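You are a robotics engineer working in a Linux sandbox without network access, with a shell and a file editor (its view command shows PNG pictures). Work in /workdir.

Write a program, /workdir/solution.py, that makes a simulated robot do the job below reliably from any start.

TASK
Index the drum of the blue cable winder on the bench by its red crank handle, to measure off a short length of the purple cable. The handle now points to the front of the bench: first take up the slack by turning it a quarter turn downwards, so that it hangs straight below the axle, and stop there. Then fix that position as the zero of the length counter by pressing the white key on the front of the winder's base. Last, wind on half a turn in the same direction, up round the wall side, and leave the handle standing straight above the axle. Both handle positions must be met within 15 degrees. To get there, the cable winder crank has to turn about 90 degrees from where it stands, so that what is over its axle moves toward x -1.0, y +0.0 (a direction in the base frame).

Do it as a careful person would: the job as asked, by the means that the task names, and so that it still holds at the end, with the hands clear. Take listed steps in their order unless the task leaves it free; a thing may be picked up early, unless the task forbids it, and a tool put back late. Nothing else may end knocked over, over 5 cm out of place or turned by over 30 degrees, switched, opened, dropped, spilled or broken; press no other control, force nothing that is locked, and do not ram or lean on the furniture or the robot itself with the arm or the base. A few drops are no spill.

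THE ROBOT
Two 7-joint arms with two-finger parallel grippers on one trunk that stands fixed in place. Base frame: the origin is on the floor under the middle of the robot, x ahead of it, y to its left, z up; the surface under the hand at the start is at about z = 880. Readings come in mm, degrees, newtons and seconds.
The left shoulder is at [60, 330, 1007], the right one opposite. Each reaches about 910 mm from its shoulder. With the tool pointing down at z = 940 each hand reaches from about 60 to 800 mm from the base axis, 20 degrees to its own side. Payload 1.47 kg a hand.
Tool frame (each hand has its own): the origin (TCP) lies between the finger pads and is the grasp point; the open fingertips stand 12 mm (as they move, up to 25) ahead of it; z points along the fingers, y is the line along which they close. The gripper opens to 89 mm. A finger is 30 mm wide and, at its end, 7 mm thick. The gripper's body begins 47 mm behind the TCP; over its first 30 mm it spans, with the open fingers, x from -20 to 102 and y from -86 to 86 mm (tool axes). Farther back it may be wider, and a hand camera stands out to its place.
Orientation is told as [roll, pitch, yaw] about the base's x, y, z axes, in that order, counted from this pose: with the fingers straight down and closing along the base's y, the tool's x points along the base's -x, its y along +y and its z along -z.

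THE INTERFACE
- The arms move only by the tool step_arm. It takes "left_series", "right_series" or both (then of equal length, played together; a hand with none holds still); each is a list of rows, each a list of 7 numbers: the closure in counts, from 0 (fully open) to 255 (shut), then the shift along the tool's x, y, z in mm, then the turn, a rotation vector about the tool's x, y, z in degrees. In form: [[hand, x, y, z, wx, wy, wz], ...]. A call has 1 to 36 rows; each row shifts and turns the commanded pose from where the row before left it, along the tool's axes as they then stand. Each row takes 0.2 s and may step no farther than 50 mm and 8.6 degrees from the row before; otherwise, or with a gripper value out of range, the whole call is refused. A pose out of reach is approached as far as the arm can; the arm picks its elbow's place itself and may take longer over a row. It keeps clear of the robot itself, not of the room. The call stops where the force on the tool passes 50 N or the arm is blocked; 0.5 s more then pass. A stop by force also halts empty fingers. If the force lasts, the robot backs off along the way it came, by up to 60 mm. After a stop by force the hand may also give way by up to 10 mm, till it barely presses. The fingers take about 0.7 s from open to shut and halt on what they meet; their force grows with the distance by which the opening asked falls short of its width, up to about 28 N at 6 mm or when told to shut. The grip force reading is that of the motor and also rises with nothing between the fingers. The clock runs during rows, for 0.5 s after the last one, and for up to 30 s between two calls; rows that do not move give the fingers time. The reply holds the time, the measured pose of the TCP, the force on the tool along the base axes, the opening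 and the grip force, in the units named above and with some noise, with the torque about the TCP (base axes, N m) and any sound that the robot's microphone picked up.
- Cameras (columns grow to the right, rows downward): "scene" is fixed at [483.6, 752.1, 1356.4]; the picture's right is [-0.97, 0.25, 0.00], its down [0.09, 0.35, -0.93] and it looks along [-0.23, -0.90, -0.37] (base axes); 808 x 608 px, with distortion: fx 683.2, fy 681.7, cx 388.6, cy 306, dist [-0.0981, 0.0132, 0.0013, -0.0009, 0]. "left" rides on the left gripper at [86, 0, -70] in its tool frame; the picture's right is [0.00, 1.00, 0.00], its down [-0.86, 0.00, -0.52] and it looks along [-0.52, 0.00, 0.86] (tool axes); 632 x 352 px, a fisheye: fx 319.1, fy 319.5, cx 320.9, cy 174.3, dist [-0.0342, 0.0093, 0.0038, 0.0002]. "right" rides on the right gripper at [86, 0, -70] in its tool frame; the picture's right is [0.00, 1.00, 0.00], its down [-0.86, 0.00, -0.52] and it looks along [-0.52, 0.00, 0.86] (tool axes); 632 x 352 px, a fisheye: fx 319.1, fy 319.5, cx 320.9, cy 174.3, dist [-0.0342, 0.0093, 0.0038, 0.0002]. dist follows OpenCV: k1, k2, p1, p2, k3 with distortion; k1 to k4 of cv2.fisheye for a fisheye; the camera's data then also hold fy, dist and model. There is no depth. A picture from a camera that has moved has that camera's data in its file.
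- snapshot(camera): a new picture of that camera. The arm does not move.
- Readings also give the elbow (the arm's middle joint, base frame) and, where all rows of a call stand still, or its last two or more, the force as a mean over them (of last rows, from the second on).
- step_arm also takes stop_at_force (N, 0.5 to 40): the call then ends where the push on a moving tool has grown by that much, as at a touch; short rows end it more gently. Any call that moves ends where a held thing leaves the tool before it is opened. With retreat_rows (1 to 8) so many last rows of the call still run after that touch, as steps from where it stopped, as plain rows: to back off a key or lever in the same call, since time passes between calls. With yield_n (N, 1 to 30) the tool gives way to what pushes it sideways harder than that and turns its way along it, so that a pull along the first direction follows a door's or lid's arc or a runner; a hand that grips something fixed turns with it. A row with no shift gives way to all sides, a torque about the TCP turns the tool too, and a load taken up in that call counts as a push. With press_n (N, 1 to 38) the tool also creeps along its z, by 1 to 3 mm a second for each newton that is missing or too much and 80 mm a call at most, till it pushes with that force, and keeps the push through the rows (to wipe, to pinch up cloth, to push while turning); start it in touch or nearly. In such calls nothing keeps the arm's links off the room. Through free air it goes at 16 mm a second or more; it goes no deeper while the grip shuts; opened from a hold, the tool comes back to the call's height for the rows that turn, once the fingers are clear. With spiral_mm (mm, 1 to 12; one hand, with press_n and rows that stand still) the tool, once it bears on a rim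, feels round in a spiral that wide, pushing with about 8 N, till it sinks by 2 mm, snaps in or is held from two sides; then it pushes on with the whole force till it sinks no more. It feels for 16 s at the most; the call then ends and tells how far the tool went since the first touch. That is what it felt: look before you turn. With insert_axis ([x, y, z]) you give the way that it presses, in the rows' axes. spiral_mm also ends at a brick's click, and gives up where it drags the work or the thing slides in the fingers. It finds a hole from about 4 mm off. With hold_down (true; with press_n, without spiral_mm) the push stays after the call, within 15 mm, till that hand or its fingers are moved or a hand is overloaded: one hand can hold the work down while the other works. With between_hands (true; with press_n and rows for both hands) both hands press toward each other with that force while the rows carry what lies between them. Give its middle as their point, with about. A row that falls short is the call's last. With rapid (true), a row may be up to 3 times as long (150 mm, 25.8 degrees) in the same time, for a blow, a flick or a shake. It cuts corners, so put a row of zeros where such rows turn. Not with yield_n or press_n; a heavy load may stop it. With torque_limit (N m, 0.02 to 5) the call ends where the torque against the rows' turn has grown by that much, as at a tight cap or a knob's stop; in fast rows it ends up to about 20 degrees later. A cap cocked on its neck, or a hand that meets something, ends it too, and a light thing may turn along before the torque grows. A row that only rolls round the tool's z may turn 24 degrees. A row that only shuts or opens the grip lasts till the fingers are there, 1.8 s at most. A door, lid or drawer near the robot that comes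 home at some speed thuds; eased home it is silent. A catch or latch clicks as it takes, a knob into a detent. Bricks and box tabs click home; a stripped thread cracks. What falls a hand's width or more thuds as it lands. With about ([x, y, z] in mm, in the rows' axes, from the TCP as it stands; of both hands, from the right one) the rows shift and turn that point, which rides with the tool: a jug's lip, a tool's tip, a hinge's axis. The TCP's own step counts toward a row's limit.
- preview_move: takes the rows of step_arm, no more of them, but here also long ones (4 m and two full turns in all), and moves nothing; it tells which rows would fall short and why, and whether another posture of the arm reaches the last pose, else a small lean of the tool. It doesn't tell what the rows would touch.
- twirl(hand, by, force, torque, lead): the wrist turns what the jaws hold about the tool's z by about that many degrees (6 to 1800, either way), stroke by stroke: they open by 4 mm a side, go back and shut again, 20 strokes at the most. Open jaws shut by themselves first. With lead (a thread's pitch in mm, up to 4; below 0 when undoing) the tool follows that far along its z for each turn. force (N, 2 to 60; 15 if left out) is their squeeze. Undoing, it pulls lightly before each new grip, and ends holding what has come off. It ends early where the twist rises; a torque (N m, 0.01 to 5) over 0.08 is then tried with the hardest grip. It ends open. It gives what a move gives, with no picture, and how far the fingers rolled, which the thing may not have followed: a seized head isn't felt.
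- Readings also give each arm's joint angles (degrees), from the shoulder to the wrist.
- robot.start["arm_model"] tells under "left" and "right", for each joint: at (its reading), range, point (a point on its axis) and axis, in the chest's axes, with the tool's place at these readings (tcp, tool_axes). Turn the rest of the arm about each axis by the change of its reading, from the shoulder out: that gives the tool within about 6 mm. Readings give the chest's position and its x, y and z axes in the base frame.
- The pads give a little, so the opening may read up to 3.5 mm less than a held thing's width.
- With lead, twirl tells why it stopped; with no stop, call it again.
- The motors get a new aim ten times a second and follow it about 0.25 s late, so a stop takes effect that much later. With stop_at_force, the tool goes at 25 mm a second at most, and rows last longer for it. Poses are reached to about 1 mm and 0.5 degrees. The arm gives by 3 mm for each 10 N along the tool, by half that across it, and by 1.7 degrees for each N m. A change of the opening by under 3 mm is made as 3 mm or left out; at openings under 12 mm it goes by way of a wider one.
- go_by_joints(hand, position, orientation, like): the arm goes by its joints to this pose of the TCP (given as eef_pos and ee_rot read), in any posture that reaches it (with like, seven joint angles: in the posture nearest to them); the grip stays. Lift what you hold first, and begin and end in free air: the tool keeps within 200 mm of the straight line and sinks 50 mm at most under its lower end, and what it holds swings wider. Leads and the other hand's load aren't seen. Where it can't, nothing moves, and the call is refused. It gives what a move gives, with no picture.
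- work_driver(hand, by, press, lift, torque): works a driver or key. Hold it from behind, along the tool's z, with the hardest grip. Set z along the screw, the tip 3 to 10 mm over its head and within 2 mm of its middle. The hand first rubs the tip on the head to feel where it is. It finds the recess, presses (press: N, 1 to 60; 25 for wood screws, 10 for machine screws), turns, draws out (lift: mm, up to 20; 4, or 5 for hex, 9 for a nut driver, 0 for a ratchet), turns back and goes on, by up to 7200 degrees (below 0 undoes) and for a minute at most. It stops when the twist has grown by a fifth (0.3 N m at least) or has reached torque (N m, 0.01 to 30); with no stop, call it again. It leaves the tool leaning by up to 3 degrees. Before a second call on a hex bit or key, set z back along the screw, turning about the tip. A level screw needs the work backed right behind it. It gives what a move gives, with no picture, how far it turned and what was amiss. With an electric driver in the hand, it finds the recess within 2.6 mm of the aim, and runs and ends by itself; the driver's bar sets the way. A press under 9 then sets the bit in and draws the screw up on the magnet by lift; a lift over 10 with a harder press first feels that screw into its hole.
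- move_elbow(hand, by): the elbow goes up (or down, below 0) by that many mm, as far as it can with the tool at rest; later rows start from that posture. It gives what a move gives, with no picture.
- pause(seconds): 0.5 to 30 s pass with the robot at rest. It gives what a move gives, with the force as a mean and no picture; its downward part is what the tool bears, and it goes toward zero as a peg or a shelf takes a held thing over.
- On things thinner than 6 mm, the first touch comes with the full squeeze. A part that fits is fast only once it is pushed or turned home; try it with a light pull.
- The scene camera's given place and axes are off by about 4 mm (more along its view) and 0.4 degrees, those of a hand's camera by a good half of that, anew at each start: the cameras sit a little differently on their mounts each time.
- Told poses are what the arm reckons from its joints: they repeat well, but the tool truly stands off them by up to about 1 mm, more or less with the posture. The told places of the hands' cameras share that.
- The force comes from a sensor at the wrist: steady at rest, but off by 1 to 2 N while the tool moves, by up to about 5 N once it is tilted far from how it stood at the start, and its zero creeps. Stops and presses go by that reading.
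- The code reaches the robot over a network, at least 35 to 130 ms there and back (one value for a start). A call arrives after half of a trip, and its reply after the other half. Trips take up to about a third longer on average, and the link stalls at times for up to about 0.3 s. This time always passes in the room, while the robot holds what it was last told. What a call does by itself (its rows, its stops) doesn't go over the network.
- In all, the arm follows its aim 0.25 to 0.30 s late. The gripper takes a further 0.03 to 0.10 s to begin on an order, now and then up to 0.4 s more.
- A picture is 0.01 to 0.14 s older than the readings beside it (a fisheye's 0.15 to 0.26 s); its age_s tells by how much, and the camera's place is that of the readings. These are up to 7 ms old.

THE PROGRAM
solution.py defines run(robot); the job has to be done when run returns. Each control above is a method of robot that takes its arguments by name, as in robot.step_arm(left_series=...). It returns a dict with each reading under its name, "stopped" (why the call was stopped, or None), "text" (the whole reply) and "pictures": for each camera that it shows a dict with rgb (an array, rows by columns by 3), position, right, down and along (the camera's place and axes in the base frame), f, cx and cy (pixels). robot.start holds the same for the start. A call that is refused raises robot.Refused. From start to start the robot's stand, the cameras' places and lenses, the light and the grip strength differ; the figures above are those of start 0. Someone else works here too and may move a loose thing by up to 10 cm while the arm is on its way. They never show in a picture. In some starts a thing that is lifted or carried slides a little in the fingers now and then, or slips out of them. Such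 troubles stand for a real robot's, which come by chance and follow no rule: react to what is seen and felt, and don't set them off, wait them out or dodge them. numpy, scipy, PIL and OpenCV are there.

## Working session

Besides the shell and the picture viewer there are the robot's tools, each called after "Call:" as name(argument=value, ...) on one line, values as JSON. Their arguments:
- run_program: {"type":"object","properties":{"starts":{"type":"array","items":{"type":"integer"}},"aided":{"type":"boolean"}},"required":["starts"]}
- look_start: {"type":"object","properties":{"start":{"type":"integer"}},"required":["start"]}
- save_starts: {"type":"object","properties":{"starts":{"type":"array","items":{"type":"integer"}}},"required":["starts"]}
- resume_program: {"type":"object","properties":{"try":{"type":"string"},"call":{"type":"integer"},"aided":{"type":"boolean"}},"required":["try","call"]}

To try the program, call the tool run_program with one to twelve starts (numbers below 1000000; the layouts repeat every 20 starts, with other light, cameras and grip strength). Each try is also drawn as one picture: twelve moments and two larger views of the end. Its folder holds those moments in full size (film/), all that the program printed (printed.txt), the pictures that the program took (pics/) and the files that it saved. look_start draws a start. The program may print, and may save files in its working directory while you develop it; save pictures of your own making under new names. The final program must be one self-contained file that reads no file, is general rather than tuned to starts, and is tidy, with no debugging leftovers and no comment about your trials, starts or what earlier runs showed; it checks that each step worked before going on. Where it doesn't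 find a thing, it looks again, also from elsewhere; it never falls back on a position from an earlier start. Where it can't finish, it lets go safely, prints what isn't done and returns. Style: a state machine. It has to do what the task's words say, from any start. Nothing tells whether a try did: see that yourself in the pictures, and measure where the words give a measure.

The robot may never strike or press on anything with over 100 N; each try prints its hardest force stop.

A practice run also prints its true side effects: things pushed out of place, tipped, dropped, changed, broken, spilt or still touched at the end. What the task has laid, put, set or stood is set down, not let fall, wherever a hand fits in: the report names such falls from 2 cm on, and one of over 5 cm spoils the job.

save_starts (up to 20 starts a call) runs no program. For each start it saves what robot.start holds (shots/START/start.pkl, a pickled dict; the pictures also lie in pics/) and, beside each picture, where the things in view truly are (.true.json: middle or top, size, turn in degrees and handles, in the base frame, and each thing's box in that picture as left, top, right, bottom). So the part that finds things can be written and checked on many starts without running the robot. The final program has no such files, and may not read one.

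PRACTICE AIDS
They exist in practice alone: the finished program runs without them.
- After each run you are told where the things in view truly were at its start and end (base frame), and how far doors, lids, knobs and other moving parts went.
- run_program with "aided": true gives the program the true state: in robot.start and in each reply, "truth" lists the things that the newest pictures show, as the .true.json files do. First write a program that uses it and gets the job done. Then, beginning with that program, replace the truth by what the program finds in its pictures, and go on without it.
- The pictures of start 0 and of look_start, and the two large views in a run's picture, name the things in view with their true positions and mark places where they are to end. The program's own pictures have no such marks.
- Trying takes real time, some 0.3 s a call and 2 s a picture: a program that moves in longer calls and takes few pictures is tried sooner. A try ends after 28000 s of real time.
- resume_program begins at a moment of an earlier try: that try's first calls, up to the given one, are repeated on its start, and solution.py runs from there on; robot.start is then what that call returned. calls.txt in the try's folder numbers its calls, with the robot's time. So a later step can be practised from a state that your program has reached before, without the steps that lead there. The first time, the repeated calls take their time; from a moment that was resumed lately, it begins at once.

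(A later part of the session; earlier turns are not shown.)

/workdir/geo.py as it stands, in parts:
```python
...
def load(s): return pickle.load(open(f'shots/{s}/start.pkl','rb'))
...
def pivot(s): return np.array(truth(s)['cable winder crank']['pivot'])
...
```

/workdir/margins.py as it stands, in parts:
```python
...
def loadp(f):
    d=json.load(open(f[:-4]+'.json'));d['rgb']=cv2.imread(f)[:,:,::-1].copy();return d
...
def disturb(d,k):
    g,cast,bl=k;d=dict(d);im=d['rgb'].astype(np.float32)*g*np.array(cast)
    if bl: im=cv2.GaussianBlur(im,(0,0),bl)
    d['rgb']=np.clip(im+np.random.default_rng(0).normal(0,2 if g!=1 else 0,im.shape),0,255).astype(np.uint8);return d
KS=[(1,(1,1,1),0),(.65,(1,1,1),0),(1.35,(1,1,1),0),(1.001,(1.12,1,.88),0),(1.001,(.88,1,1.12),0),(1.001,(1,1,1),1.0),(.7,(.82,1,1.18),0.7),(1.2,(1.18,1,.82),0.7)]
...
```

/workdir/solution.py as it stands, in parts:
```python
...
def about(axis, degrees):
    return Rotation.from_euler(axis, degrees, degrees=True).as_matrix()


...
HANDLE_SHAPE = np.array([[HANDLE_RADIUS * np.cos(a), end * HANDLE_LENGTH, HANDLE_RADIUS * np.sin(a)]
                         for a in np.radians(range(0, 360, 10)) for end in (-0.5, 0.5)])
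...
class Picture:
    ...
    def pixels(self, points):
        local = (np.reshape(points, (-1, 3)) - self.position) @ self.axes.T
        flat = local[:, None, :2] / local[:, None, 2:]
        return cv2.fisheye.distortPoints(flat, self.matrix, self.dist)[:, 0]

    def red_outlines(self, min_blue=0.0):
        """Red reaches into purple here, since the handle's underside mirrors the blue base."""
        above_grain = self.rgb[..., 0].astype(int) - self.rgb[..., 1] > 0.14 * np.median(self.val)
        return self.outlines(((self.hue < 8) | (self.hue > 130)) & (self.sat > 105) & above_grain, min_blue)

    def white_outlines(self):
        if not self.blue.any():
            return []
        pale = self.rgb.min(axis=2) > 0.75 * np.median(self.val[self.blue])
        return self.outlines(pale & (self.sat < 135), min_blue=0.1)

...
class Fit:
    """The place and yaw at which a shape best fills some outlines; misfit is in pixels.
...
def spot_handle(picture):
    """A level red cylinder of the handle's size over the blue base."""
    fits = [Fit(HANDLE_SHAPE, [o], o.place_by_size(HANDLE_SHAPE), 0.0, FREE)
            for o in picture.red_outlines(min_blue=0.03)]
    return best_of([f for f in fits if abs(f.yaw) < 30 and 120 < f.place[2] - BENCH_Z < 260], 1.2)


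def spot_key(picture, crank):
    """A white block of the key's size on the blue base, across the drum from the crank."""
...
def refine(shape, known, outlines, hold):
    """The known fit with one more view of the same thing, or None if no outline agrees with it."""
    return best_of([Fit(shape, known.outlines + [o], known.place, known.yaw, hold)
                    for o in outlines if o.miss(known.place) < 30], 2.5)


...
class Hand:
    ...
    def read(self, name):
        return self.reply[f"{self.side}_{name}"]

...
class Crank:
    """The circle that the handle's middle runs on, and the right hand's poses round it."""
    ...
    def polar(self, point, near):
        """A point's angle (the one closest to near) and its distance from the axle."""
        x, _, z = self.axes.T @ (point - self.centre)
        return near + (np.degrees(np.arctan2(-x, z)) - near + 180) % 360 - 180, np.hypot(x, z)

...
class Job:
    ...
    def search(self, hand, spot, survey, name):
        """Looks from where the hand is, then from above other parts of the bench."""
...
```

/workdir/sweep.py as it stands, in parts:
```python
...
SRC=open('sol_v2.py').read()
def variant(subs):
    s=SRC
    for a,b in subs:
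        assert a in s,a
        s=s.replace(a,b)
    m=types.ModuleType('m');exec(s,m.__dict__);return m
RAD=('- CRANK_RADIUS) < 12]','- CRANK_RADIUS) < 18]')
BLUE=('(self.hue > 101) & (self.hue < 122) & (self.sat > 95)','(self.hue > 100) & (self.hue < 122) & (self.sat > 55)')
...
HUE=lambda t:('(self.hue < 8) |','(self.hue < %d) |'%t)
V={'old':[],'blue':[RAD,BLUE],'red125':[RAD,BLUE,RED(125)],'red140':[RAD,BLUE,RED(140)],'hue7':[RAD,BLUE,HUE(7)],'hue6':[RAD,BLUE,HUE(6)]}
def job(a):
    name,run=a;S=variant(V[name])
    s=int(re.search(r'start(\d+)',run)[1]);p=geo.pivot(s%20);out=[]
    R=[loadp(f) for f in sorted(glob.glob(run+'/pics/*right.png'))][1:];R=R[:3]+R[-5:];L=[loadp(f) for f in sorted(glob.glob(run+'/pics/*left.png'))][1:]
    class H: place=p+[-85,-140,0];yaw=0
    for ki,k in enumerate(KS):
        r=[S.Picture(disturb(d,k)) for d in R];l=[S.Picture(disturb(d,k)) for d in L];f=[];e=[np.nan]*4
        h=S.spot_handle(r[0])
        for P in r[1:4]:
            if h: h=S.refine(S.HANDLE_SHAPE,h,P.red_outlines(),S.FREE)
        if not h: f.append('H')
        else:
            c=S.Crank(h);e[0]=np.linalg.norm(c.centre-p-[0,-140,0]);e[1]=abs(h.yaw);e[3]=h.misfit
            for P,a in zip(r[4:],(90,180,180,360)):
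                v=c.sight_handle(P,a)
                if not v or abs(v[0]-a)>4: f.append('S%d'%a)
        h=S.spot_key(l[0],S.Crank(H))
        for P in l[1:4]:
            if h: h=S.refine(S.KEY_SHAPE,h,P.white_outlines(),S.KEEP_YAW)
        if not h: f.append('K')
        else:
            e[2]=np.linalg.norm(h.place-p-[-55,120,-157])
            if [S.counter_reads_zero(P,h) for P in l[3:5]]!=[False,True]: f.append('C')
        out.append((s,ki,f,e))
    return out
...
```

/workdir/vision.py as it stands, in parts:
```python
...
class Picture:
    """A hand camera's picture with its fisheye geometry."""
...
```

View /workdir/view_mask.png

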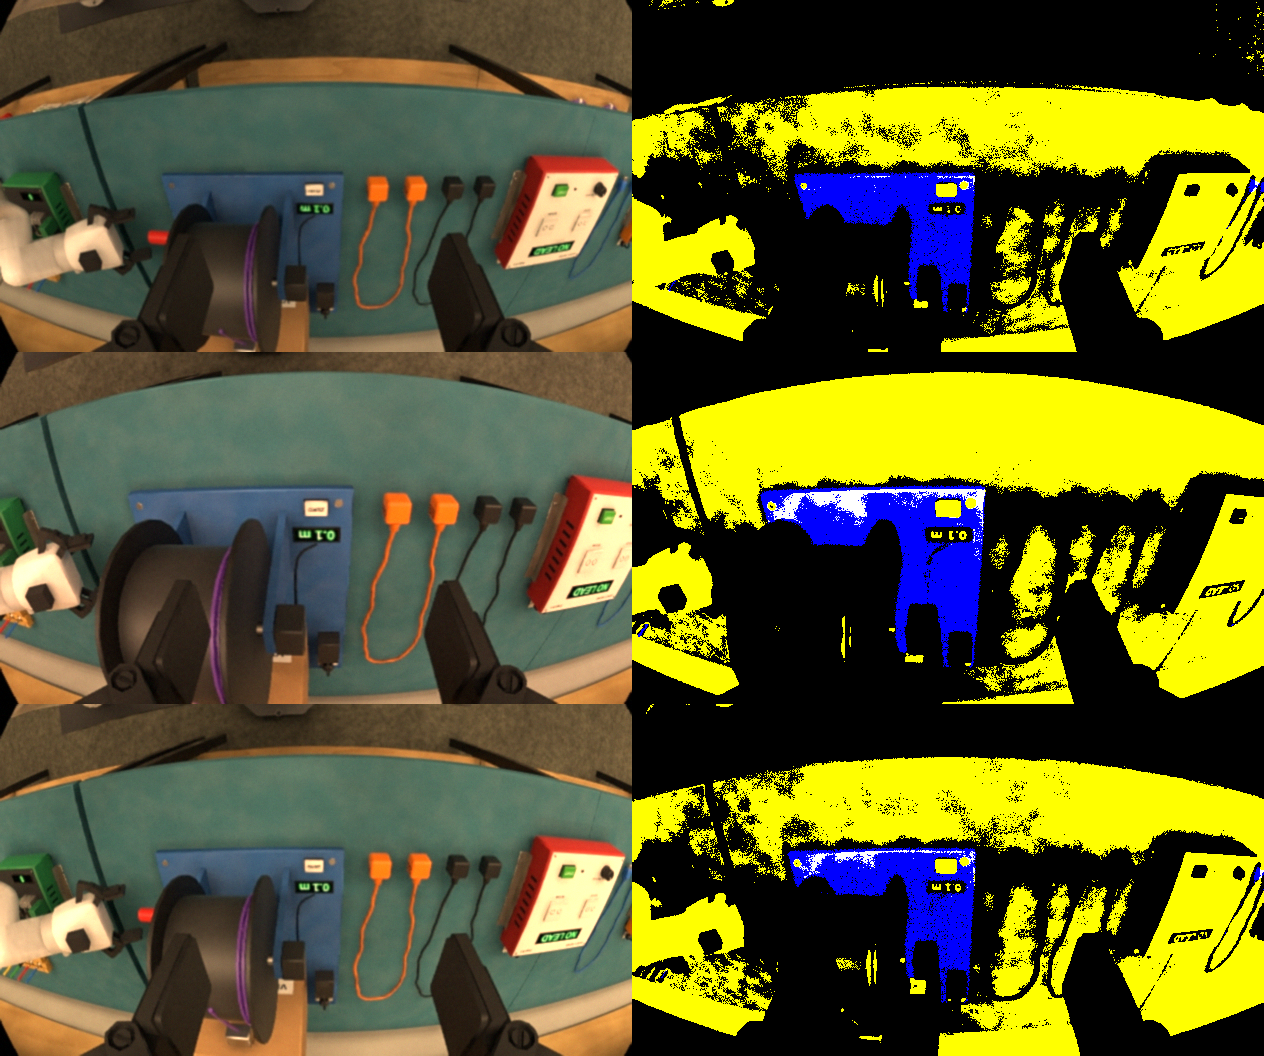

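```bash
cd /workdir && python - <<'EOF'
s=open('sweep.py').read()
s=s.replace("def job(a):","""PALE=lambda k:('self.rgb.min(axis=2) > 0.75 * np.median(self.val[self.blue])','self.rgb[..., 0] > %s * np.median(self.rgb[self.blue, 0])'%k)
for k in (1.8,2.0,2.3): V['pale%s'%k]=[RAD,BLUE,HUE(7),PALE(k)]
def job(a):""")
open('sweep.py','w').write(s)
EOF
time python sweep.py pale1.8 pale2.0 pale2.3
cat > first2.py <<'EOF'
from sweep import *
import os
def j(name):
    S=variant(V[name]);lines=[]
    for k in KS:
        bad=[];mh=mk=0;eh=ek=0
        for s in sorted(map(int,os.listdir('shots'))):
            d=geo.load(s);p=geo.pivot(s)
            class H: place=p+[-85,-140,0];yaw=0
            h=S.spot_handle(S.Picture(disturb(d['pictures']['right'],k)));q=S.spot_key(S.Picture(disturb(d['pictures']['left'],k)),S.Crank(H))
            if not h: bad.append(('h',s))
            else: mh=max(mh,h.misfit);eh=max(eh,np.linalg.norm(h.place-p-[-85,-140,0]))
            if not q: bad.append(('k',s))
            else: mk=max(mk,q.misfit);ek=max(ek,np.linalg.norm(q.place-p-[-55,120,-157]))
        lines.append(f'{name} {k} {bad} '+'%.2f %.0f %.2f %.0f'%(mh,eh,mk,ek))
    return '\n'.join(lines)
if __name__=='__main__':
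    with Pool() as P: print('\n'.join(P.map(j,sys.argv[1:])))
EOF
time python first2.py old pale1.8 pale2.0 pale2.3
```

```text
pale1.8 mean [3.47 0.66 3.59 1.01] max [6.41 1.96 7.48 1.65] []
pale2.0 mean [3.47 0.66 4.23 1.01] max [6.41 1.96 8.58 1.65] []
pale2.3 mean [3.47 0.66 5.46 1.01] max [ 6.41  1.96 10.51  1.65] []
old (1, (1, 1, 1), 0) [] 0.55 7 0.41 22
old (0.65, (1, 1, 1), 0) [] 0.58 7 0.46 23
old (1.35, (1, 1, 1), 0) [] 0.57 7 0.41 22
old (1.001, (1.12, 1, 0.88), 0) [('k', 136)] 0.47 10 0.46 35
old (1.001, (0.88, 1, 1.12), 0) [] 0.57 11 0.42 32
old (1.001, (1, 1, 1), 1.0) [] 0.66 8 0.46 26
old (0.7, (0.82, 1, 1.18), 0.7) [] 0.67 12 0.38 43
old (1.2, (1.18, 1, 0.82), 0.7) [('k', 2), ('k', 5), ('k', 11), ('k', 12), ('k', 18), ('k', 19), ('k', 120), ('k', 127), ('k', 128), ('k', 135), ('k', 136)] 0.51 12 0.53 39
pale1.8 (1, (1, 1, 1), 0) [] 0.54 7 0.41 17
pale1.8 (0.65, (1, 1, 1), 0) [] 0.57 7 0.45 18
pale1.8 (1.35, (1, 1, 1), 0) [] 0.57 7 0.39 18
pale1.8 (1.001, (1.12, 1, 0.88), 0) [] 0.46 9 0.42 19
pale1.8 (1.001, (0.88, 1, 1.12), 0) [] 0.57 11 0.47 20
pale1.8 (1.001, (1, 1, 1), 1.0) [] 0.66 8 0.44 22
pale1.8 (0.7, (0.82, 1, 1.18), 0.7) [] 0.67 12 0.40 29
pale1.8 (1.2, (1.18, 1, 0.82), 0.7) [] 0.55 8 0.46 15
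pale2.0 (1, (1, 1, 1), 0) [] 0.54 7 0.43 22
pale2.0 (0.65, (1, 1, 1), 0) [] 0.57 7 0.48 23
pale2.0 (1.35, (1, 1, 1), 0) [] 0.57 7 0.43 23
pale2.0 (1.001, (1.12, 1, 0.88), 0) [] 0.46 9 0.45 23
pale2.0 (1.001, (0.88, 1, 1.12), 0) [] 0.57 11 0.42 27
pale2.0 (1.001, (1, 1, 1), 1.0) [] 0.66 8 0.42 19
pale2.0 (0.7, (0.82, 1, 1.18), 0.7) [] 0.67 12 0.37 44
pale2.0 (1.2, (1.18, 1, 0.82), 0.7) [] 0.55 8 0.43 21
pale2.3 (1, (1, 1, 1), 0) [] 0.54 7 0.42 33
pale2.3 (0.65, (1, 1, 1), 0) [] 0.57 7 0.36 32
pale2.3 (1.35, (1, 1, 1), 0) [] 0.57 7 0.50 32
pale2.3 (1.001, (1.12, 1, 0.88), 0) [] 0.46 9 0.41 33
pale2.3 (1.001, (0.88, 1, 1.12), 0) [] 0.57 11 0.36 44
pale2.3 (1.001, (1, 1, 1), 1.0) [] 0.66 8 0.51 34
pale2.3 (0.7, (0.82, 1, 1.18), 0.7) [] 0.67 12 0.41 58
pale2.3 (1.2, (1.18, 1, 0.82), 0.7) [] 0.55 8 0.47 33
real	0m58.237s
user	1m46.801s
sys	0m7.342s

real	0m45.198s
user	1m19.083s
sys	0m9.245s
```

```bash
cd /workdir && python - <<'EOF'
from sweep import *
s=SRC
for a,b in V['pale1.8']:
    assert s.count(a)==1,a
    s=s.replace(a,b)
old='''    def white_outlines(self):
        if not'''
new='''    def white_outlines(self):
        """White is told by its red, taken against the base's own, so that a colour cast cancels."""
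        if not'''
assert old in s
s=s.replace(old,new)
open('sol_v3.py','w').write(s);open('solution.py','w').write(s)
EOF
diff sol_v2.py solution.py; python -c "import solution"
```

```text
80c80
<         self.blue = (self.hue > 101) & (self.hue < 122) & (self.sat > 95) & (self.val > 25)
---
>         self.blue = (self.hue > 100) & (self.hue < 122) & (self.sat > 55) & (self.val > 25)
100c100
<         return self.outlines(((self.hue < 8) | (self.hue > 130)) & (self.sat > 105) & above_grain, min_blue)
---
>         return self.outlines(((self.hue < 7) | (self.hue > 130)) & (self.sat > 105) & above_grain, min_blue)
102a103
>         """White is told by its red, taken against the base's own, so that a colour cast cancels."""
105c106
<         pale = self.rgb.min(axis=2) > 0.75 * np.median(self.val[self.blue])
---
>         pale = self.rgb[..., 0] > 1.8 * np.median(self.rgb[self.blue, 0])
326c327
<         best = best_of([f for f in fits if abs(self.polar(f.place, near)[1] - CRANK_RADIUS) < 12], 4.0)
---
>         best = best_of([f for f in fits if abs(self.polar(f.place, near)[1] - CRANK_RADIUS) < 18], 4.0)
```

Call:
run_program(starts=[312,313,314,315,316,317,318,319,4020,4021,4022,4023])

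```text
start 312: the program ran to its end; ended at 92 s after 75 calls; force stops 0; side effects: none; picture: runs/011_start312/film.png
truly, at the start (base frame, mm): cable winder crank middle [499.0, 78.0, 1062.0], turned to 90.0 degrees (shut 0.0, open 360.0); cable winder zero key middle [445.0, 200.0, 902.0], slid to -0.0 (shut 0.0, open 3.0); worn power lead second plug middle [456.0, 310.0, 897.0], turned -90.0 degrees; worn power lead first plug middle [456.0, 380.0, 897.0], turned -90.0 degrees; power lead second plug middle [456.0, 455.0, 897.0], turned -90.0 degrees
truly, at the end (base frame, mm): cable winder crank middle [500.0, 78.0, 1063.0], turned to 361.5 degrees (shut 0.0, open 360.0); cable winder zero key middle [445.0, 200.0, 902.0], slid to -0.0 (shut 0.0, open 3.0); worn power lead second plug middle [456.0, 310.0, 897.0], turned -90.0 degrees; converter box middle [789.0, -202.0, 1363.0], turned -88.0 degrees; converter box middle [786.0, -38.0, 1363.0], turned -87.0 degrees; worn power lead first plug middle [456.0, 380.0, 897.0], turned -90.0 degrees; power lead second plug middle [456.0, 455.0, 897.0], turned -90.0 degrees; converter box middle [787.0, -354.0, 1363.0], turned -93.0 degrees; power lead first plug middle [456.0, 525.0, 897.0], turned -90.0 degrees; converter box middle [787.0, 119.0, 1363.0], turned -92.0 degrees; converter box middle [786.0, 114.0, 1389.0], turned -85.0 degrees; crimp press right die middle [510.0, -482.0, 987.0], slid to -0.0 (shut 0.0, open 7.0)
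truly, parts that move: cable winder crank turns from 0 (shut) to 360 (open) degrees: 90 at the start, 90 to 361.5 on the way, 361.5 at the end; cable winder zero key slides from 0 (shut) to 3 (open) mm: -0 at the start, -0 to 3 on the way, -0 at the end; crimp press left die slides from 0 (shut) to 7 (open) mm: -0 at the start, -0 to -0 on the way, -0 at the end; crimp press right die slides from 0 (shut) to 7 (open) mm: -0 at the start, -0 to -0 on the way, -0 at the end; crimp press lever turns from 0 (shut) to 75 (open) degrees: -0 at the start, -0 to -0 on the way, -0 at the end; safety tester start key slides from 0 (shut) to 3 (open) mm: -0 at the start, -0 to -0 on the way, -0 at the end
The red handle is at [ 412.  -62. 1063.].
The handle stands at 90.0 degrees.
The handle stands at 179.8 degrees.
The white key is at [448. 198. 901.].
Key pressed. Click heard: True. Counter reads zero: True.
The handle stands at 180.0 degrees.
The handle stands at 360.8 degrees.
All three steps are done.

start 313: the program ran to its end; ended at 104 s after 78 calls; force stops 0; side effects: none; picture: runs/011_start313/film.png
truly, at the start (base frame, mm): cable winder crank middle [549.0, 28.0, 1062.0], turned to 90.0 degrees (shut 0.0, open 360.0); cable winder zero key middle [495.0, 150.0, 902.0], slid to -0.0 (shut 0.0, open 3.0); worn power lead second plug middle [506.0, 260.0, 897.0], turned -90.0 degrees; worn power lead first plug middle [506.0, 330.0, 897.0], turned -90.0 degrees
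truly, at the end (base frame, mm): cable winder crank middle [550.0, 28.0, 1063.0], turned to 359.2 degrees (shut 0.0, open 360.0); cable winder zero key middle [495.0, 150.0, 902.0], slid to -0.0 (shut 0.0, open 3.0); converter box middle [839.0, -252.0, 1363.0], turned -88.0 degrees; worn power lead second plug middle [506.0, 260.0, 897.0], turned -90.0 degrees; converter box middle [836.0, -88.0, 1363.0], turned -87.0 degrees; worn power lead first plug middle [506.0, 330.0, 897.0], turned -90.0 degrees; power lead second plug middle [506.0, 405.0, 897.0], turned -90.0 degrees; converter box middle [837.0, -404.0, 1363.0], turned -93.0 degrees; power lead first plug middle [506.0, 475.0, 897.0], turned -90.0 degrees; converter box middle [837.0, 69.0, 1363.0], turned -92.0 degrees; converter box middle [836.0, 64.0, 1389.0], turned -85.0 degrees; crimp press right die middle [560.0, -532.0, 987.0], slid to -0.0 (shut 0.0, open 7.0); crimp press lever middle [628.0, -610.0, 1141.0], turned to -0.0 degrees (shut 0.0, open 75.0)
truly, parts that move: cable winder crank turns from 0 (shut) to 360 (open) degrees: 90 at the start, 89.6 to 359.2 on the way, 359.2 at the end; cable winder zero key slides from 0 (shut) to 3 (open) mm: -0 at the start, -0 to 3 on the way, -0 at the end; crimp press left die slides from 0 (shut) to 7 (open) mm: -0 at the start, -0 to -0 on the way, -0 at the end; crimp press right die slides from 0 (shut) to 7 (open) mm: -0 at the start, -0 to -0 on the way, -0 at the end; crimp press lever turns from 0 (shut) to 75 (open) degrees: -0 at the start, -0 to -0 on the way, -0 at the end; safety tester start key slides from 0 (shut) to 3 (open) mm: -0 at the start, -0 to -0 on the way, -0 at the end
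The red handle is at [ 467. -112. 1060.].
The handle stands at 89.9 degrees.
The handle stands at 180.3 degrees.
The white key is at [493. 152. 907.].
Key pressed. Click heard: True. Counter reads zero: True.
The handle stands at 180.3 degrees.
The handle stands at 359.5 degrees.
All three steps are done.

start 314: the program ran to its end; ended at 98 s after 78 calls; force stops 0; side effects: none; picture: runs/011_start314/film.png
truly, at the start (base frame, mm): cable winder crank middle [499.0, -22.0, 1062.0], turned to 90.0 degrees (shut 0.0, open 360.0); cable winder zero key middle [445.0, 100.0, 902.0], slid to -0.0 (shut 0.0, open 3.0); worn power lead second plug middle [456.0, 210.0, 897.0], turned -90.0 degrees
truly, at the end (base frame, mm): cable winder crank middle [500.0, -22.0, 1063.0], turned to 358.4 degrees (shut 0.0, open 360.0); cable winder zero key middle [445.0, 100.0, 902.0], slid to -0.0 (shut 0.0, open 3.0); converter box middle [786.0, -138.0, 1363.0], turned -87.0 degrees; worn power lead second plug middle [456.0, 210.0, 897.0], turned -90.0 degrees; worn power lead first plug middle [456.0, 280.0, 897.0], turned -90.0 degrees; power lead second plug middle [456.0, 355.0, 897.0], turned -90.0 degrees; converter box middle [787.0, -454.0, 1363.0], turned -93.0 degrees; converter box middle [787.0, 19.0, 1363.0], turned -92.0 degrees; converter box middle [786.0, 14.0, 1389.0], turned -85.0 degrees; power lead first plug middle [456.0, 425.0, 897.0], turned -90.0 degrees; crimp press right die middle [510.0, -582.0, 987.0], slid to -0.0 (shut 0.0, open 7.0)
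truly, parts that move: cable winder crank turns from 0 (shut) to 360 (open) degrees: 90 at the start, 90 to 358.4 on the way, 358.4 at the end; cable winder zero key slides from 0 (shut) to 3 (open) mm: -0 at the start, -0 to 3 on the way, -0 at the end; crimp press left die slides from 0 (shut) to 7 (open) mm: -0 at the start, -0 to -0 on the way, -0 at the end; crimp press right die slides from 0 (shut) to 7 (open) mm: -0 at the start, -0 to -0 on the way, -0 at the end; crimp press lever turns from 0 (shut) to 75 (open) degrees: -0 at the start, -0 to -0 on the way, -0 at the end; safety tester start key slides from 0 (shut) to 3 (open) mm: -0 at the start, -0 to -0 on the way, -0 at the end
The red handle is at [ 414. -162. 1064.].
The handle stands at 90.2 degrees.
The handle stands at 180.7 degrees.
The white key is at [441.  98. 904.].
Key pressed. Click heard: True. Counter reads zero: True.
The handle stands at 180.5 degrees.
The handle stands at 359.4 degrees.
All three steps are done.

start 315: the program ran to its end; ended at 103 s after 78 calls; force stops 0; side effects: none; picture: runs/011_start315/film.png
truly, at the start (base frame, mm): cable winder crank middle [499.0, 28.0, 1062.0], turned to 90.0 degrees (shut 0.0, open 360.0); cable winder zero key middle [445.0, 150.0, 902.0], slid to -0.0 (shut 0.0, open 3.0); worn power lead second plug middle [456.0, 260.0, 897.0], turned -90.0 degrees; worn power lead first plug middle [456.0, 330.0, 897.0], turned -90.0 degrees; power lead second plug middle [456.0, 405.0, 897.0], turned -90.0 degrees; power lead first plug middle [456.0, 475.0, 897.0], turned -90.0 degrees
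truly, at the end (base frame, mm): cable winder crank middle [500.0, 28.0, 1063.0], turned to 360.9 degrees (shut 0.0, open 360.0); cable winder zero key middle [445.0, 150.0, 902.0], slid to -0.0 (shut 0.0, open 3.0); converter box middle [789.0, -252.0, 1363.0], turned -88.0 degrees; worn power lead second plug middle [456.0, 260.0, 897.0], turned -90.0 degrees; converter box middle [786.0, -88.0, 1363.0], turned -87.0 degrees; worn power lead first plug middle [456.0, 330.0, 897.0], turned -90.0 degrees; power lead second plug middle [456.0, 405.0, 897.0], turned -90.0 degrees; converter box middle [787.0, -404.0, 1363.0], turned -93.0 degrees; converter box middle [787.0, 69.0, 1363.0], turned -92.0 degrees; power lead first plug middle [456.0, 475.0, 897.0], turned -90.0 degrees; converter box middle [786.0, 64.0, 1389.0], turned -85.0 degrees; crimp press right die middle [510.0, -532.0, 987.0], slid to -0.0 (shut 0.0, open 7.0)
truly, parts that move: cable winder crank turns from 0 (shut) to 360 (open) degrees: 90 at the start, 89.5 to 360.9 on the way, 360.9 at the end; cable winder zero key slides from 0 (shut) to 3 (open) mm: -0 at the start, -0 to 3 on the way, -0 at the end; crimp press left die slides from 0 (shut) to 7 (open) mm: -0 at the start, -0 to -0 on the way, -0 at the end; crimp press right die slides from 0 (shut) to 7 (open) mm: -0 at the start, -0 to -0 on the way, -0 at the end; crimp press lever turns from 0 (shut) to 75 (open) degrees: -0 at the start, -0 to -0 on the way, -0 at the end; safety tester start key slides from 0 (shut) to 3 (open) mm: -0 at the start, -0 to -0 on the way, -0 at the end
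The red handle is at [ 415. -109. 1060.].
The handle stands at 89.8 degrees.
The handle stands at 179.2 degrees.
The white key is at [444. 149. 904.].
Key pressed. Click heard: True. Counter reads zero: True.
The handle stands at 179.2 degrees.
The handle stands at 359.0 degrees.
All three steps are done.

start 316: the program ran to its end; ended at 103 s after 79 calls; force stops 0; side effects: none; picture: runs/011_start316/film.png
truly, at the start (base frame, mm): cable winder crank middle [549.0, 28.0, 1062.0], turned to 90.0 degrees (shut 0.0, open 360.0); cable winder zero key middle [495.0, 150.0, 902.0], slid to -0.0 (shut 0.0, open 3.0); worn power lead second plug middle [506.0, 260.0, 897.0], turned -90.0 degrees; worn power lead first plug middle [506.0, 330.0, 897.0], turned -90.0 degrees; power lead second plug middle [506.0, 405.0, 897.0], turned -90.0 degrees
truly, at the end (base frame, mm): cable winder crank middle [550.0, 28.0, 1063.0], turned to 362.1 degrees (shut 0.0, open 360.0); cable winder zero key middle [495.0, 150.0, 902.0], slid to -0.0 (shut 0.0, open 3.0); converter box middle [839.0, -252.0, 1363.0], turned -88.0 degrees; worn power lead second plug middle [506.0, 260.0, 897.0], turned -90.0 degrees; converter box middle [836.0, -88.0, 1363.0], turned -87.0 degrees; worn power lead first plug middle [506.0, 330.0, 897.0], turned -90.0 degrees; power lead second plug middle [506.0, 405.0, 897.0], turned -90.0 degrees; converter box middle [837.0, -404.0, 1363.0], turned -93.0 degrees; converter box middle [837.0, 69.0, 1363.0], turned -92.0 degrees; converter box middle [836.0, 64.0, 1389.0], turned -85.0 degrees; power lead first plug middle [506.0, 475.0, 897.0], turned -90.0 degrees; crimp press right die middle [560.0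, -532.0, 987.0], slid to -0.0 (shut 0.0, open 7.0)
truly, parts that move: cable winder crank turns from 0 (shut) to 360 (open) degrees: 90 at the start, 89.4 to 362.1 on the way, 362.1 at the end; cable winder zero key slides from 0 (shut) to 3 (open) mm: -0 at the start, -0 to 3 on the way, -0 at the end; crimp press left die slides from 0 (shut) to 7 (open) mm: -0 at the start, -0 to -0 on the way, -0 at the end; crimp press right die slides from 0 (shut) to 7 (open) mm: -0 at the start, -0 to -0 on the way, -0 at the end; crimp press lever turns from 0 (shut) to 75 (open) degrees: -0 at the start, -0 to -0 on the way, -0 at the end; safety tester start key slides from 0 (shut) to 3 (open) mm: -0 at the start, -0 to -0 on the way, -0 at the end
The red handle is at [ 463. -110. 1061.].
The handle stands at 89.8 degrees.
The handle stands at 178.5 degrees.
The white key is at [494. 148. 906.].
Key pressed. Click heard: True. Counter reads zero: True.
The handle stands at 178.5 degrees.
The handle stands at 360.3 degrees.
All three steps are done.

start 317: the program ran to its end; ended at 105 s after 76 calls; force stops 0; side effects: none; picture: runs/011_start317/film.png
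truly, at the start (base frame, mm): cable winder crank middle [499.0, -22.0, 1062.0], turned to 90.0 degrees (shut 0.0, open 360.0); cable winder zero key middle [445.0, 100.0, 902.0], slid to -0.0 (shut 0.0, open 3.0); worn power lead second plug middle [456.0, 210.0, 897.0], turned -90.0 degrees; worn power lead first plug middle [456.0, 280.0, 897.0], turned -90.0 degrees; power lead second plug middle [456.0, 355.0, 897.0], turned -90.0 degrees; crimp press left die middle [510.0, -538.0, 987.0], slid to -0.0 (shut 0.0, open 7.0); power lead first plug middle [456.0, 425.0, 897.0], turned -90.0 degrees
truly, at the end (base frame, mm): cable winder crank middle [500.0, -22.0, 1063.0], turned to 361.9 degrees (shut 0.0, open 360.0); cable winder zero key middle [445.0, 100.0, 902.0], slid to -0.0 (shut 0.0, open 3.0); converter box middle [789.0, -302.0, 1363.0], turned -88.0 degrees; worn power lead second plug middle [456.0, 210.0, 897.0], turned -90.0 degrees; converter box middle [786.0, -138.0, 1363.0], turned -87.0 degrees; worn power lead first plug middle [456.0, 280.0, 897.0], turned -90.0 degrees; power lead second plug middle [456.0, 355.0, 897.0], turned -90.0 degrees; converter box middle [787.0, -454.0, 1363.0], turned -93.0 degrees; converter box middle [787.0, 19.0, 1363.0], turned -92.0 degrees; converter box middle [786.0, 14.0, 1389.0], turned -85.0 degrees; power lead first plug middle [456.0, 425.0, 897.0], turned -90.0 degrees; crimp press right die middle [510.0, -582.0, 987.0], slid to -0.0 (shut 0.0, open 7.0)
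truly, parts that move: cable winder crank turns from 0 (shut) to 360 (open) degrees: 90 at the start, 89 to 361.9 on the way, 361.9 at the end; cable winder zero key slides from 0 (shut) to 3 (open) mm: -0 at the start, -0 to 3 on the way, -0 at the end; crimp press left die slides from 0 (shut) to 7 (open) mm: -0 at the start, -0 to -0 on the way, -0 at the end; crimp press right die slides from 0 (shut) to 7 (open) mm: -0 at the start, -0 to -0 on the way, -0 at the end; crimp press lever turns from 0 (shut) to 75 (open) degrees: -0 at the start, -0 to -0 on the way, -0 at the end; safety tester start key slides from 0 (shut) to 3 (open) mm: -0 at the start, -0 to -0 on the way, -0 at the end
The red handle is at [ 411. -160. 1064.].
The handle stands at 89.4 degrees.
The handle stands at 179.8 degrees.
The white key is at [442. 101. 904.].
Key pressed. Click heard: True. Counter reads zero: True.
The handle stands at 179.6 degrees.
The handle stands at 360.8 degrees.
All three steps are done.

start 318: the program ran to its end; ended at 99 s after 77 calls; force stops 0; side effects: none; picture: runs/011_start318/film.png
truly, at the start (base frame, mm): cable winder crank middle [499.0, 28.0, 1062.0], turned to 90.0 degrees (shut 0.0, open 360.0); cable winder zero key middle [445.0, 150.0, 902.0], slid to -0.0 (shut 0.0, open 3.0); worn power lead second plug middle [456.0, 260.0, 897.0], turned -90.0 degrees; crimp press left die middle [510.0, -488.0, 987.0], slid to -0.0 (shut 0.0, open 7.0)
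truly, at the end (base frame, mm): cable winder crank middle [500.0, 28.0, 1063.0], turned to 358.8 degrees (shut 0.0, open 360.0); cable winder zero key middle [445.0, 150.0, 902.0], slid to -0.0 (shut 0.0, open 3.0); converter box middle [789.0, -252.0, 1363.0], turned -88.0 degrees; worn power lead second plug middle [456.0, 260.0, 897.0], turned -90.0 degrees; converter box middle [786.0, -88.0, 1363.0], turned -87.0 degrees; worn power lead first plug middle [456.0, 330.0, 897.0], turned -90.0 degrees; power lead second plug middle [456.0, 405.0, 897.0], turned -90.0 degrees; converter box middle [787.0, -404.0, 1363.0], turned -93.0 degrees; converter box middle [787.0, 70.0, 1363.0], turned -92.0 degrees; converter box middle [786.0, 65.0, 1389.0], turned -85.0 degrees; power lead first plug middle [456.0, 475.0, 897.0], turned -90.0 degrees; crimp press right die middle [510.0, -532.0, 987.0], slid to -0.0 (shut 0.0, open 7.0)
truly, parts that move: cable winder crank turns from 0 (shut) to 360 (open) degrees: 90 at the start, 88.7 to 358.8 on the way, 358.8 at the end; cable winder zero key slides from 0 (shut) to 3 (open) mm: -0 at the start, -0 to 3 on the way, -0 at the end; crimp press left die slides from 0 (shut) to 7 (open) mm: -0 at the start, -0 to -0 on the way, -0 at the end; crimp press right die slides from 0 (shut) to 7 (open) mm: -0 at the start, -0 to -0 on the way, -0 at the end; crimp press lever turns from 0 (shut) to 75 (open) degrees: -0 at the start, -0 to -0 on the way, -0 at the end; safety tester start key slides from 0 (shut) to 3 (open) mm: -0 at the start, -0 to -0 on the way, -0 at the end
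The red handle is at [ 420. -110. 1059.].
The handle stands at 90.0 degrees.
The handle stands at 178.7 degrees.
The white key is at [448. 148. 902.].
Key pressed. Click heard: True. Counter reads zero: True.
The handle stands at 178.8 degrees.
The handle stands at 358.2 degrees.
All three steps are done.

start 319: the program ran to its end; ended at 96 s after 76 calls; force stops 0; side effects: none; picture: runs/011_start319/film.png
truly, at the start (base frame, mm): cable winder crank middle [499.0, 28.0, 1062.0], turned to 90.0 degrees (shut 0.0, open 360.0); cable winder zero key middle [445.0, 150.0, 902.0], slid to -0.0 (shut 0.0, open 3.0); worn power lead second plug middle [456.0, 260.0, 897.0], turned -90.0 degrees
truly, at the end (base frame, mm): cable winder crank middle [500.0, 28.0, 1063.0], turned to 360.5 degrees (shut 0.0, open 360.0); cable winder zero key middle [445.0, 150.0, 902.0], slid to -0.0 (shut 0.0, open 3.0); worn power lead second plug middle [456.0, 260.0, 897.0], turned -90.0 degrees; converter box middle [786.0, -88.0, 1363.0], turned -87.0 degrees; worn power lead first plug middle [456.0, 330.0, 897.0], turned -90.0 degrees; power lead second plug middle [456.0, 405.0, 897.0], turned -90.0 degrees; converter box middle [787.0, -404.0, 1363.0], turned -93.0 degrees; power lead first plug middle [456.0, 475.0, 897.0], turned -90.0 degrees; converter box middle [787.0, 70.0, 1363.0], turned -92.0 degrees; converter box middle [786.0, 65.0, 1389.0], turned -85.0 degrees; crimp press right die middle [510.0, -532.0, 987.0], slid to -0.0 (shut 0.0, open 7.0)
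truly, parts that move: cable winder crank turns from 0 (shut) to 360 (open) degrees: 90 at the start, 90 to 360.5 on the way, 360.5 at the end; cable winder zero key slides from 0 (shut) to 3 (open) mm: -0 at the start, -0 to 3 on the way, -0 at the end; crimp press left die slides from 0 (shut) to 7 (open) mm: -0 at the start, -0 to -0 on the way, -0 at the end; crimp press right die slides from 0 (shut) to 7 (open) mm: -0 at the start, -0 to -0 on the way, -0 at the end; crimp press lever turns from 0 (shut) to 75 (open) degrees: -0 at the start, -0 to -0 on the way, -0 at the end; safety tester start key slides from 0 (shut) to 3 (open) mm: -0 at the start, -0 to -0 on the way, -0 at the end
The red handle is at [ 416. -112. 1060.].
The handle stands at 90.4 degrees.
The handle stands at 180.7 degrees.
The white key is at [444. 148. 900.].
Key pressed. Click heard: True. Counter reads zero: True.
The handle stands at 180.9 degrees.
The handle stands at 360.8 degrees.
All three steps are done.

start 4020: the program ran to its end; ended at 98 s after 77 calls; force stops 0; side effects: none; picture: runs/011_start4020/film.png
truly, at the start (base frame, mm): cable winder crank middle [499.0, 78.0, 1062.0], turned to 90.0 degrees (shut 0.0, open 360.0); cable winder zero key middle [445.0, 200.0, 902.0], slid to -0.0 (shut 0.0, open 3.0); worn power lead second plug middle [456.0, 310.0, 897.0], turned -90.0 degrees; worn power lead first plug middle [456.0, 380.0, 897.0], turned -90.0 degrees; power lead second plug middle [456.0, 455.0, 897.0], turned -90.0 degrees; crimp press left die middle [510.0, -438.0, 987.0], slid to -0.0 (shut 0.0, open 7.0); converter box middle [786.0, -38.0, 1363.0], turned -87.0 degrees; converter box middle [789.0, -202.0,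 1363.0], turned -88.0 degrees
truly, at the end (base frame, mm): cable winder crank middle [500.0, 78.0, 1063.0], turned to 359.5 degrees (shut 0.0, open 360.0); cable winder zero key middle [445.0, 200.0, 902.0], slid to -0.0 (shut 0.0, open 3.0); worn power lead second plug middle [456.0, 310.0, 897.0], turned -90.0 degrees; converter box middle [789.0, -202.0, 1363.0], turned -88.0 degrees; converter box middle [786.0, -38.0, 1363.0], turned -87.0 degrees; worn power lead first plug middle [456.0, 380.0, 897.0], turned -90.0 degrees; power lead second plug middle [456.0, 455.0, 897.0], turned -90.0 degrees; converter box middle [787.0, -354.0, 1363.0], turned -93.0 degrees; power lead first plug middle [456.0, 525.0, 897.0], turned -90.0 degrees; converter box middle [787.0, 119.0, 1363.0], turned -92.0 degrees; converter box middle [786.0, 114.0, 1389.0], turned -85.0 degrees; crimp press right die middle [510.0, -482.0, 987.0], slid to -0.0 (shut 0.0, open 7.0); crimp press lever middle [578.0, -560.0, 1141.0], turned to -0.0 degrees (shut 0.0, open 75.0)
truly, parts that move: cable winder crank turns from 0 (shut) to 360 (open) degrees: 90 at the start, 90 to 359.5 on the way, 359.5 at the end; cable winder zero key slides from 0 (shut) to 3 (open) mm: -0 at the start, -0 to 3 on the way, -0 at the end; crimp press left die slides from 0 (shut) to 7 (open) mm: -0 at the start, -0 to -0 on the way, -0 at the end; crimp press right die slides from 0 (shut) to 7 (open) mm: -0 at the start, -0 to -0 on the way, -0 at the end; crimp press lever turns from 0 (shut) to 75 (open) degrees: -0 at the start, -0 to -0 on the way, -0 at the end; safety tester start key slides from 0 (shut) to 3 (open) mm: -0 at the start, -0 to -0 on the way, -0 at the end
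The red handle is at [ 416.  -63. 1060.].
The handle stands at 90.2 degrees.
The handle stands at 180.9 degrees.
The white key is at [447. 200. 903.].
Key pressed. Click heard: True. Counter reads zero: True.
The handle stands at 180.7 degrees.
The handle stands at 360.9 degrees.
All three steps are done.

start 4021: the program ran to its end; ended at 107 s after 77 calls; force stops 0; side effects: none; picture: runs/011_start4021/film.png
truly, at the start (base frame, mm): cable winder crank middle [549.0, 28.0, 1062.0], turned to 90.0 degrees (shut 0.0, open 360.0); cable winder zero key middle [495.0, 150.0, 902.0], slid to -0.0 (shut 0.0, open 3.0); worn power lead second plug middle [506.0, 260.0, 897.0], turned -90.0 degrees; worn power lead first plug middle [506.0, 330.0, 897.0], turned -90.0 degrees; power lead second plug middle [506.0, 405.0, 897.0], turned -90.0 degrees
truly, at the end (base frame, mm): cable winder crank middle [550.0, 28.0, 1063.0], turned to 359.1 degrees (shut 0.0, open 360.0); cable winder zero key middle [495.0, 150.0, 902.0], slid to -0.0 (shut 0.0, open 3.0); converter box middle [839.0, -252.0, 1363.0], turned -88.0 degrees; converter box middle [836.0, -88.0, 1363.0], turned -87.0 degrees; worn power lead second plug middle [506.0, 260.0, 897.0], turned -90.0 degrees; worn power lead first plug middle [506.0, 330.0, 897.0], turned -90.0 degrees; power lead second plug middle [506.0, 405.0, 897.0], turned -90.0 degrees; converter box middle [837.0, -404.0, 1363.0], turned -93.0 degrees; converter box middle [837.0, 70.0, 1363.0], turned -92.0 degrees; converter box middle [836.0, 65.0, 1389.0], turned -85.0 degrees; power lead first plug middle [506.0, 475.0, 897.0], turned -90.0 degrees; crimp press right die middle [560.0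, -532.0, 987.0], slid to -0.0 (shut 0.0, open 7.0)
truly, parts that move: cable winder crank turns from 0 (shut) to 360 (open) degrees: 90 at the start, 89.7 to 359.1 on the way, 359.1 at the end; cable winder zero key slides from 0 (shut) to 3 (open) mm: -0 at the start, -0 to 3 on the way, -0 at the end; crimp press left die slides from 0 (shut) to 7 (open) mm: -0 at the start, -0 to -0 on the way, -0 at the end; crimp press right die slides from 0 (shut) to 7 (open) mm: -0 at the start, -0 to -0 on the way, -0 at the end; crimp press lever turns from 0 (shut) to 75 (open) degrees: -0 at the start, -0 to -0 on the way, -0 at the end; safety tester start key slides from 0 (shut) to 3 (open) mm: -0 at the start, -0 to -0 on the way, -0 at the end
The red handle is at [ 466. -110. 1065.].
The handle stands at 89.9 degrees.
The handle stands at 179.3 degrees.
The white key is at [498. 146. 901.].
Key pressed. Click heard: True. Counter reads zero: True.
The handle stands at 179.5 degrees.
The handle stands at 360.8 degrees.
All three steps are done.

start 4022: the program ran to its end; ended at 105 s after 86 calls; force stops 0; side effects: none; picture: runs/011_start4022/film.png
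truly, at the start (base frame, mm): cable winder crank middle [499.0, -22.0, 1062.0], turned to 90.0 degrees (shut 0.0, open 360.0); cable winder zero key middle [445.0, 100.0, 902.0], slid to -0.0 (shut 0.0, open 3.0); worn power lead second plug middle [456.0, 210.0, 897.0], turned -90.0 degrees; crimp press left die middle [510.0, -538.0, 987.0], slid to -0.0 (shut 0.0, open 7.0)
truly, at the end (base frame, mm): cable winder crank middle [500.0, -22.0, 1063.0], turned to 359.3 degrees (shut 0.0, open 360.0); cable winder zero key middle [445.0, 100.0, 902.0], slid to -0.0 (shut 0.0, open 3.0); converter box middle [786.0, -138.0, 1363.0], turned -87.0 degrees; worn power lead second plug middle [456.0, 210.0, 897.0], turned -90.0 degrees; worn power lead first plug middle [456.0, 280.0, 897.0], turned -90.0 degrees; power lead second plug middle [456.0, 355.0, 897.0], turned -90.0 degrees; converter box middle [787.0, 19.0, 1363.0], turned -92.0 degrees; converter box middle [786.0, 14.0, 1389.0], turned -85.0 degrees; power lead first plug middle [456.0, 425.0, 897.0], turned -90.0 degrees; crimp press right die middle [510.0, -582.0, 987.0], slid to -0.0 (shut 0.0, open 7.0)
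truly, parts that move: cable winder crank turns from 0 (shut) to 360 (open) degrees: 90 at the start, 89.3 to 359.3 on the way, 359.3 at the end; cable winder zero key slides from 0 (shut) to 3 (open) mm: -0 at the start, -0 to 3 on the way, -0 at the end; crimp press left die slides from 0 (shut) to 7 (open) mm: -0 at the start, -0 to -0 on the way, -0 at the end; crimp press lever turns from 0 (shut) to 75 (open) degrees: -0 at the start, -0 to -0 on the way, -0 at the end; crimp press right die slides from 0 (shut) to 7 (open) mm: -0 at the start, -0 to -0 on the way, -0 at the end; safety tester start key slides from 0 (shut) to 3 (open) mm: -0 at the start, -0 to -0 on the way, -0 at the end
The red handle is at [ 413. -159. 1070.].
The handle stands at 90.1 degrees.
The handle stands at 178.5 degrees.
The white key is at [446.  99. 904.].
Key pressed. Click heard: True. Counter reads zero: True.
The handle stands at 178.6 degrees.
Stopped in CHECK_HANDLE: the handle is not to be seen on its circle
Not done: turn the handle straight above the axle.

start 4023: the program ran to its end; ended at 100 s after 78 calls; force stops 0; side effects: none; picture: runs/011_start4023/film.png
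truly, at the start (base frame, mm): cable winder crank middle [499.0, 28.0, 1062.0], turned to 90.0 degrees (shut 0.0, open 360.0); cable winder zero key middle [445.0, 150.0, 902.0], slid to -0.0 (shut 0.0, open 3.0); worn power lead second plug middle [456.0, 260.0, 897.0], turned -90.0 degrees; worn power lead first plug middle [456.0, 330.0, 897.0], turned -90.0 degrees; power lead second plug middle [456.0, 405.0, 897.0], turned -90.0 degrees; converter box middle [786.0, -88.0, 1363.0], turned -87.0 degrees; power lead first plug middle [456.0, 475.0, 897.0], turned -90.0 degrees
truly, at the end (base frame, mm): cable winder crank middle [500.0, 28.0, 1063.0], turned to 362.1 degrees (shut 0.0, open 360.0); cable winder zero key middle [445.0, 150.0, 902.0], slid to -0.0 (shut 0.0, open 3.0); worn power lead second plug middle [456.0, 260.0, 897.0], turned -90.0 degrees; converter box middle [789.0, -252.0, 1363.0], turned -88.0 degrees; converter box middle [786.0, -88.0, 1363.0], turned -87.0 degrees; worn power lead first plug middle [456.0, 330.0, 897.0], turned -90.0 degrees; power lead second plug middle [456.0, 405.0, 897.0], turned -90.0 degrees; converter box middle [787.0, -404.0, 1363.0], turned -93.0 degrees; converter box middle [787.0, 69.0, 1363.0], turned -92.0 degrees; power lead first plug middle [456.0, 475.0, 897.0], turned -90.0 degrees; converter box middle [786.0, 64.0, 1389.0], turned -85.0 degrees; crimp press right die middle [510.0, -532.0, 987.0], slid to -0.0 (shut 0.0, open 7.0)
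truly, parts that move: cable winder crank turns from 0 (shut) to 360 (open) degrees: 90 at the start, 87.2 to 362.1 on the way, 362.1 at the end; cable winder zero key slides from 0 (shut) to 3 (open) mm: -0 at the start, -0 to 3 on the way, -0 at the end; crimp press left die slides from 0 (shut) to 7 (open) mm: -0 at the start, -0 to -0 on the way, -0 at the end; crimp press right die slides from 0 (shut) to 7 (open) mm: -0 at the start, -0 to -0 on the way, -0 at the end; crimp press lever turns from 0 (shut) to 75 (open) degrees: -0 at the start, -0 to -0 on the way, -0 at the end; safety tester start key slides from 0 (shut) to 3 (open) mm: -0 at the start, -0 to -0 on the way, -0 at the end
The red handle is at [ 413. -107. 1062.].
The handle stands at 89.6 degrees.
The handle stands at 178.1 degrees.
The white key is at [445. 152. 903.].
Key pressed. Click heard: True. Counter reads zero: True.
The handle stands at 178.2 degrees.
The handle stands at 358.5 degrees.
All three steps are done.
```

```bash
cd /workdir && cat > diag.py <<'EOF'
import sys,glob,re,cv2,numpy as np,geo
from margins import loadp
import solution as S
run=sys.argv[1];s=int(re.search(r'start(\d+)',run)[1]);p=geo.pivot(s%20)
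R=[loadp(f) for f in sorted(glob.glob(run+'/pics/*right.png'))][1:]
r=[S.Picture(d) for d in R]
h=S.spot_handle(r[0]);print(h.place-p-[-85,-140,0],h.yaw,h.misfit)
for P in r[1:4]:
    h=S.refine(S.HANDLE_SHAPE,h,P.red_outlines(),S.FREE);print((h.place-p-[-85,-140,0]).round(1),round(h.yaw,2),round(h.misfit,2))
c=S.Crank(h);ims=[]
for i,P in enumerate(r[4:]):
    near=[90,180,180,360,360,360,360][i]
    im=P.rgb.copy()
    ag=P.rgb[...,0].astype(int)-P.rgb[...,1]>0.14*np.median(P.val)
    m=((P.hue<7)|(P.hue>130))&(P.sat>105)&ag
    for o in P.red_outlines():
        if o.sight@c.axle>0.1:
            reach=(c.centre-o.eye)@c.axle/(o.sight@c.axle)
            f=S.Fit(S.HANDLE_SHAPE,[o],o.eye+reach*o.sight,c.yaw,S.KEEP_PLANE)
            g=S.Fit(S.HANDLE_SHAPE,[o],o.eye+reach*o.sight,c.yaw,(0,0.3,0,0.5))
            if abs(c.polar(f.place,near)[1]-85)<40:
                print(i,np.round(c.polar(f.place,near),1),round(f.misfit,2),'| loose',np.round(c.polar(g.place,near),1),round(g.misfit,2),round((g.place-c.centre)@c.axle,1),round(g.yaw,1))
                for q in P.pixels(S.HANDLE_SHAPE@S.about('z',f.yaw).T+f.place): cv2.circle(im,tuple(np.round(q).astype(int)),1,(0,255,0),-1)
    ims.append(np.hstack([im,np.dstack([m*255]*3).astype(np.uint8)]))
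cv2.imwrite('view_diag.png',np.vstack(ims[-4:])[:,:,::-1])
EOF
python diag.py runs/011_start4022
```

```text
[-2.55645951  0.3675986   7.85237151] 0.00506927503452435 0.3221169347721611
[-1.8  1.1  7.1] -0.22 0.56
[-2.1  1.4  7.6] -0.43 0.57
[2.1 2.1 1.3] 1.39 1.87
0 [90.1 83.6] 1.79 | loose [90.1 89.2] 0.45 -16.1 -0.4
1 [178.5  80. ] 2.45 | loose [178.8  84.5] 0.47 -10.0 0.4
2 [178.6  80. ] 2.41 | loose [178.7  84.7] 0.61 -10.4 0.3
3 [359.8  79.4] 5.27 | loose [359.9  87.5] 0.67 -12.6 0.1
4 [357.2  81.2] 5.31 | loose [360.5  88.4] 0.48 -14.0 0.4
5 [361.9  80.1] 5.71 | loose [359.4  86.8] 0.61 -12.8 -0.5
6 [359.9  79.3] 5.41 | loose [359.7  89.1] 0.82 -13.9 0.3
```

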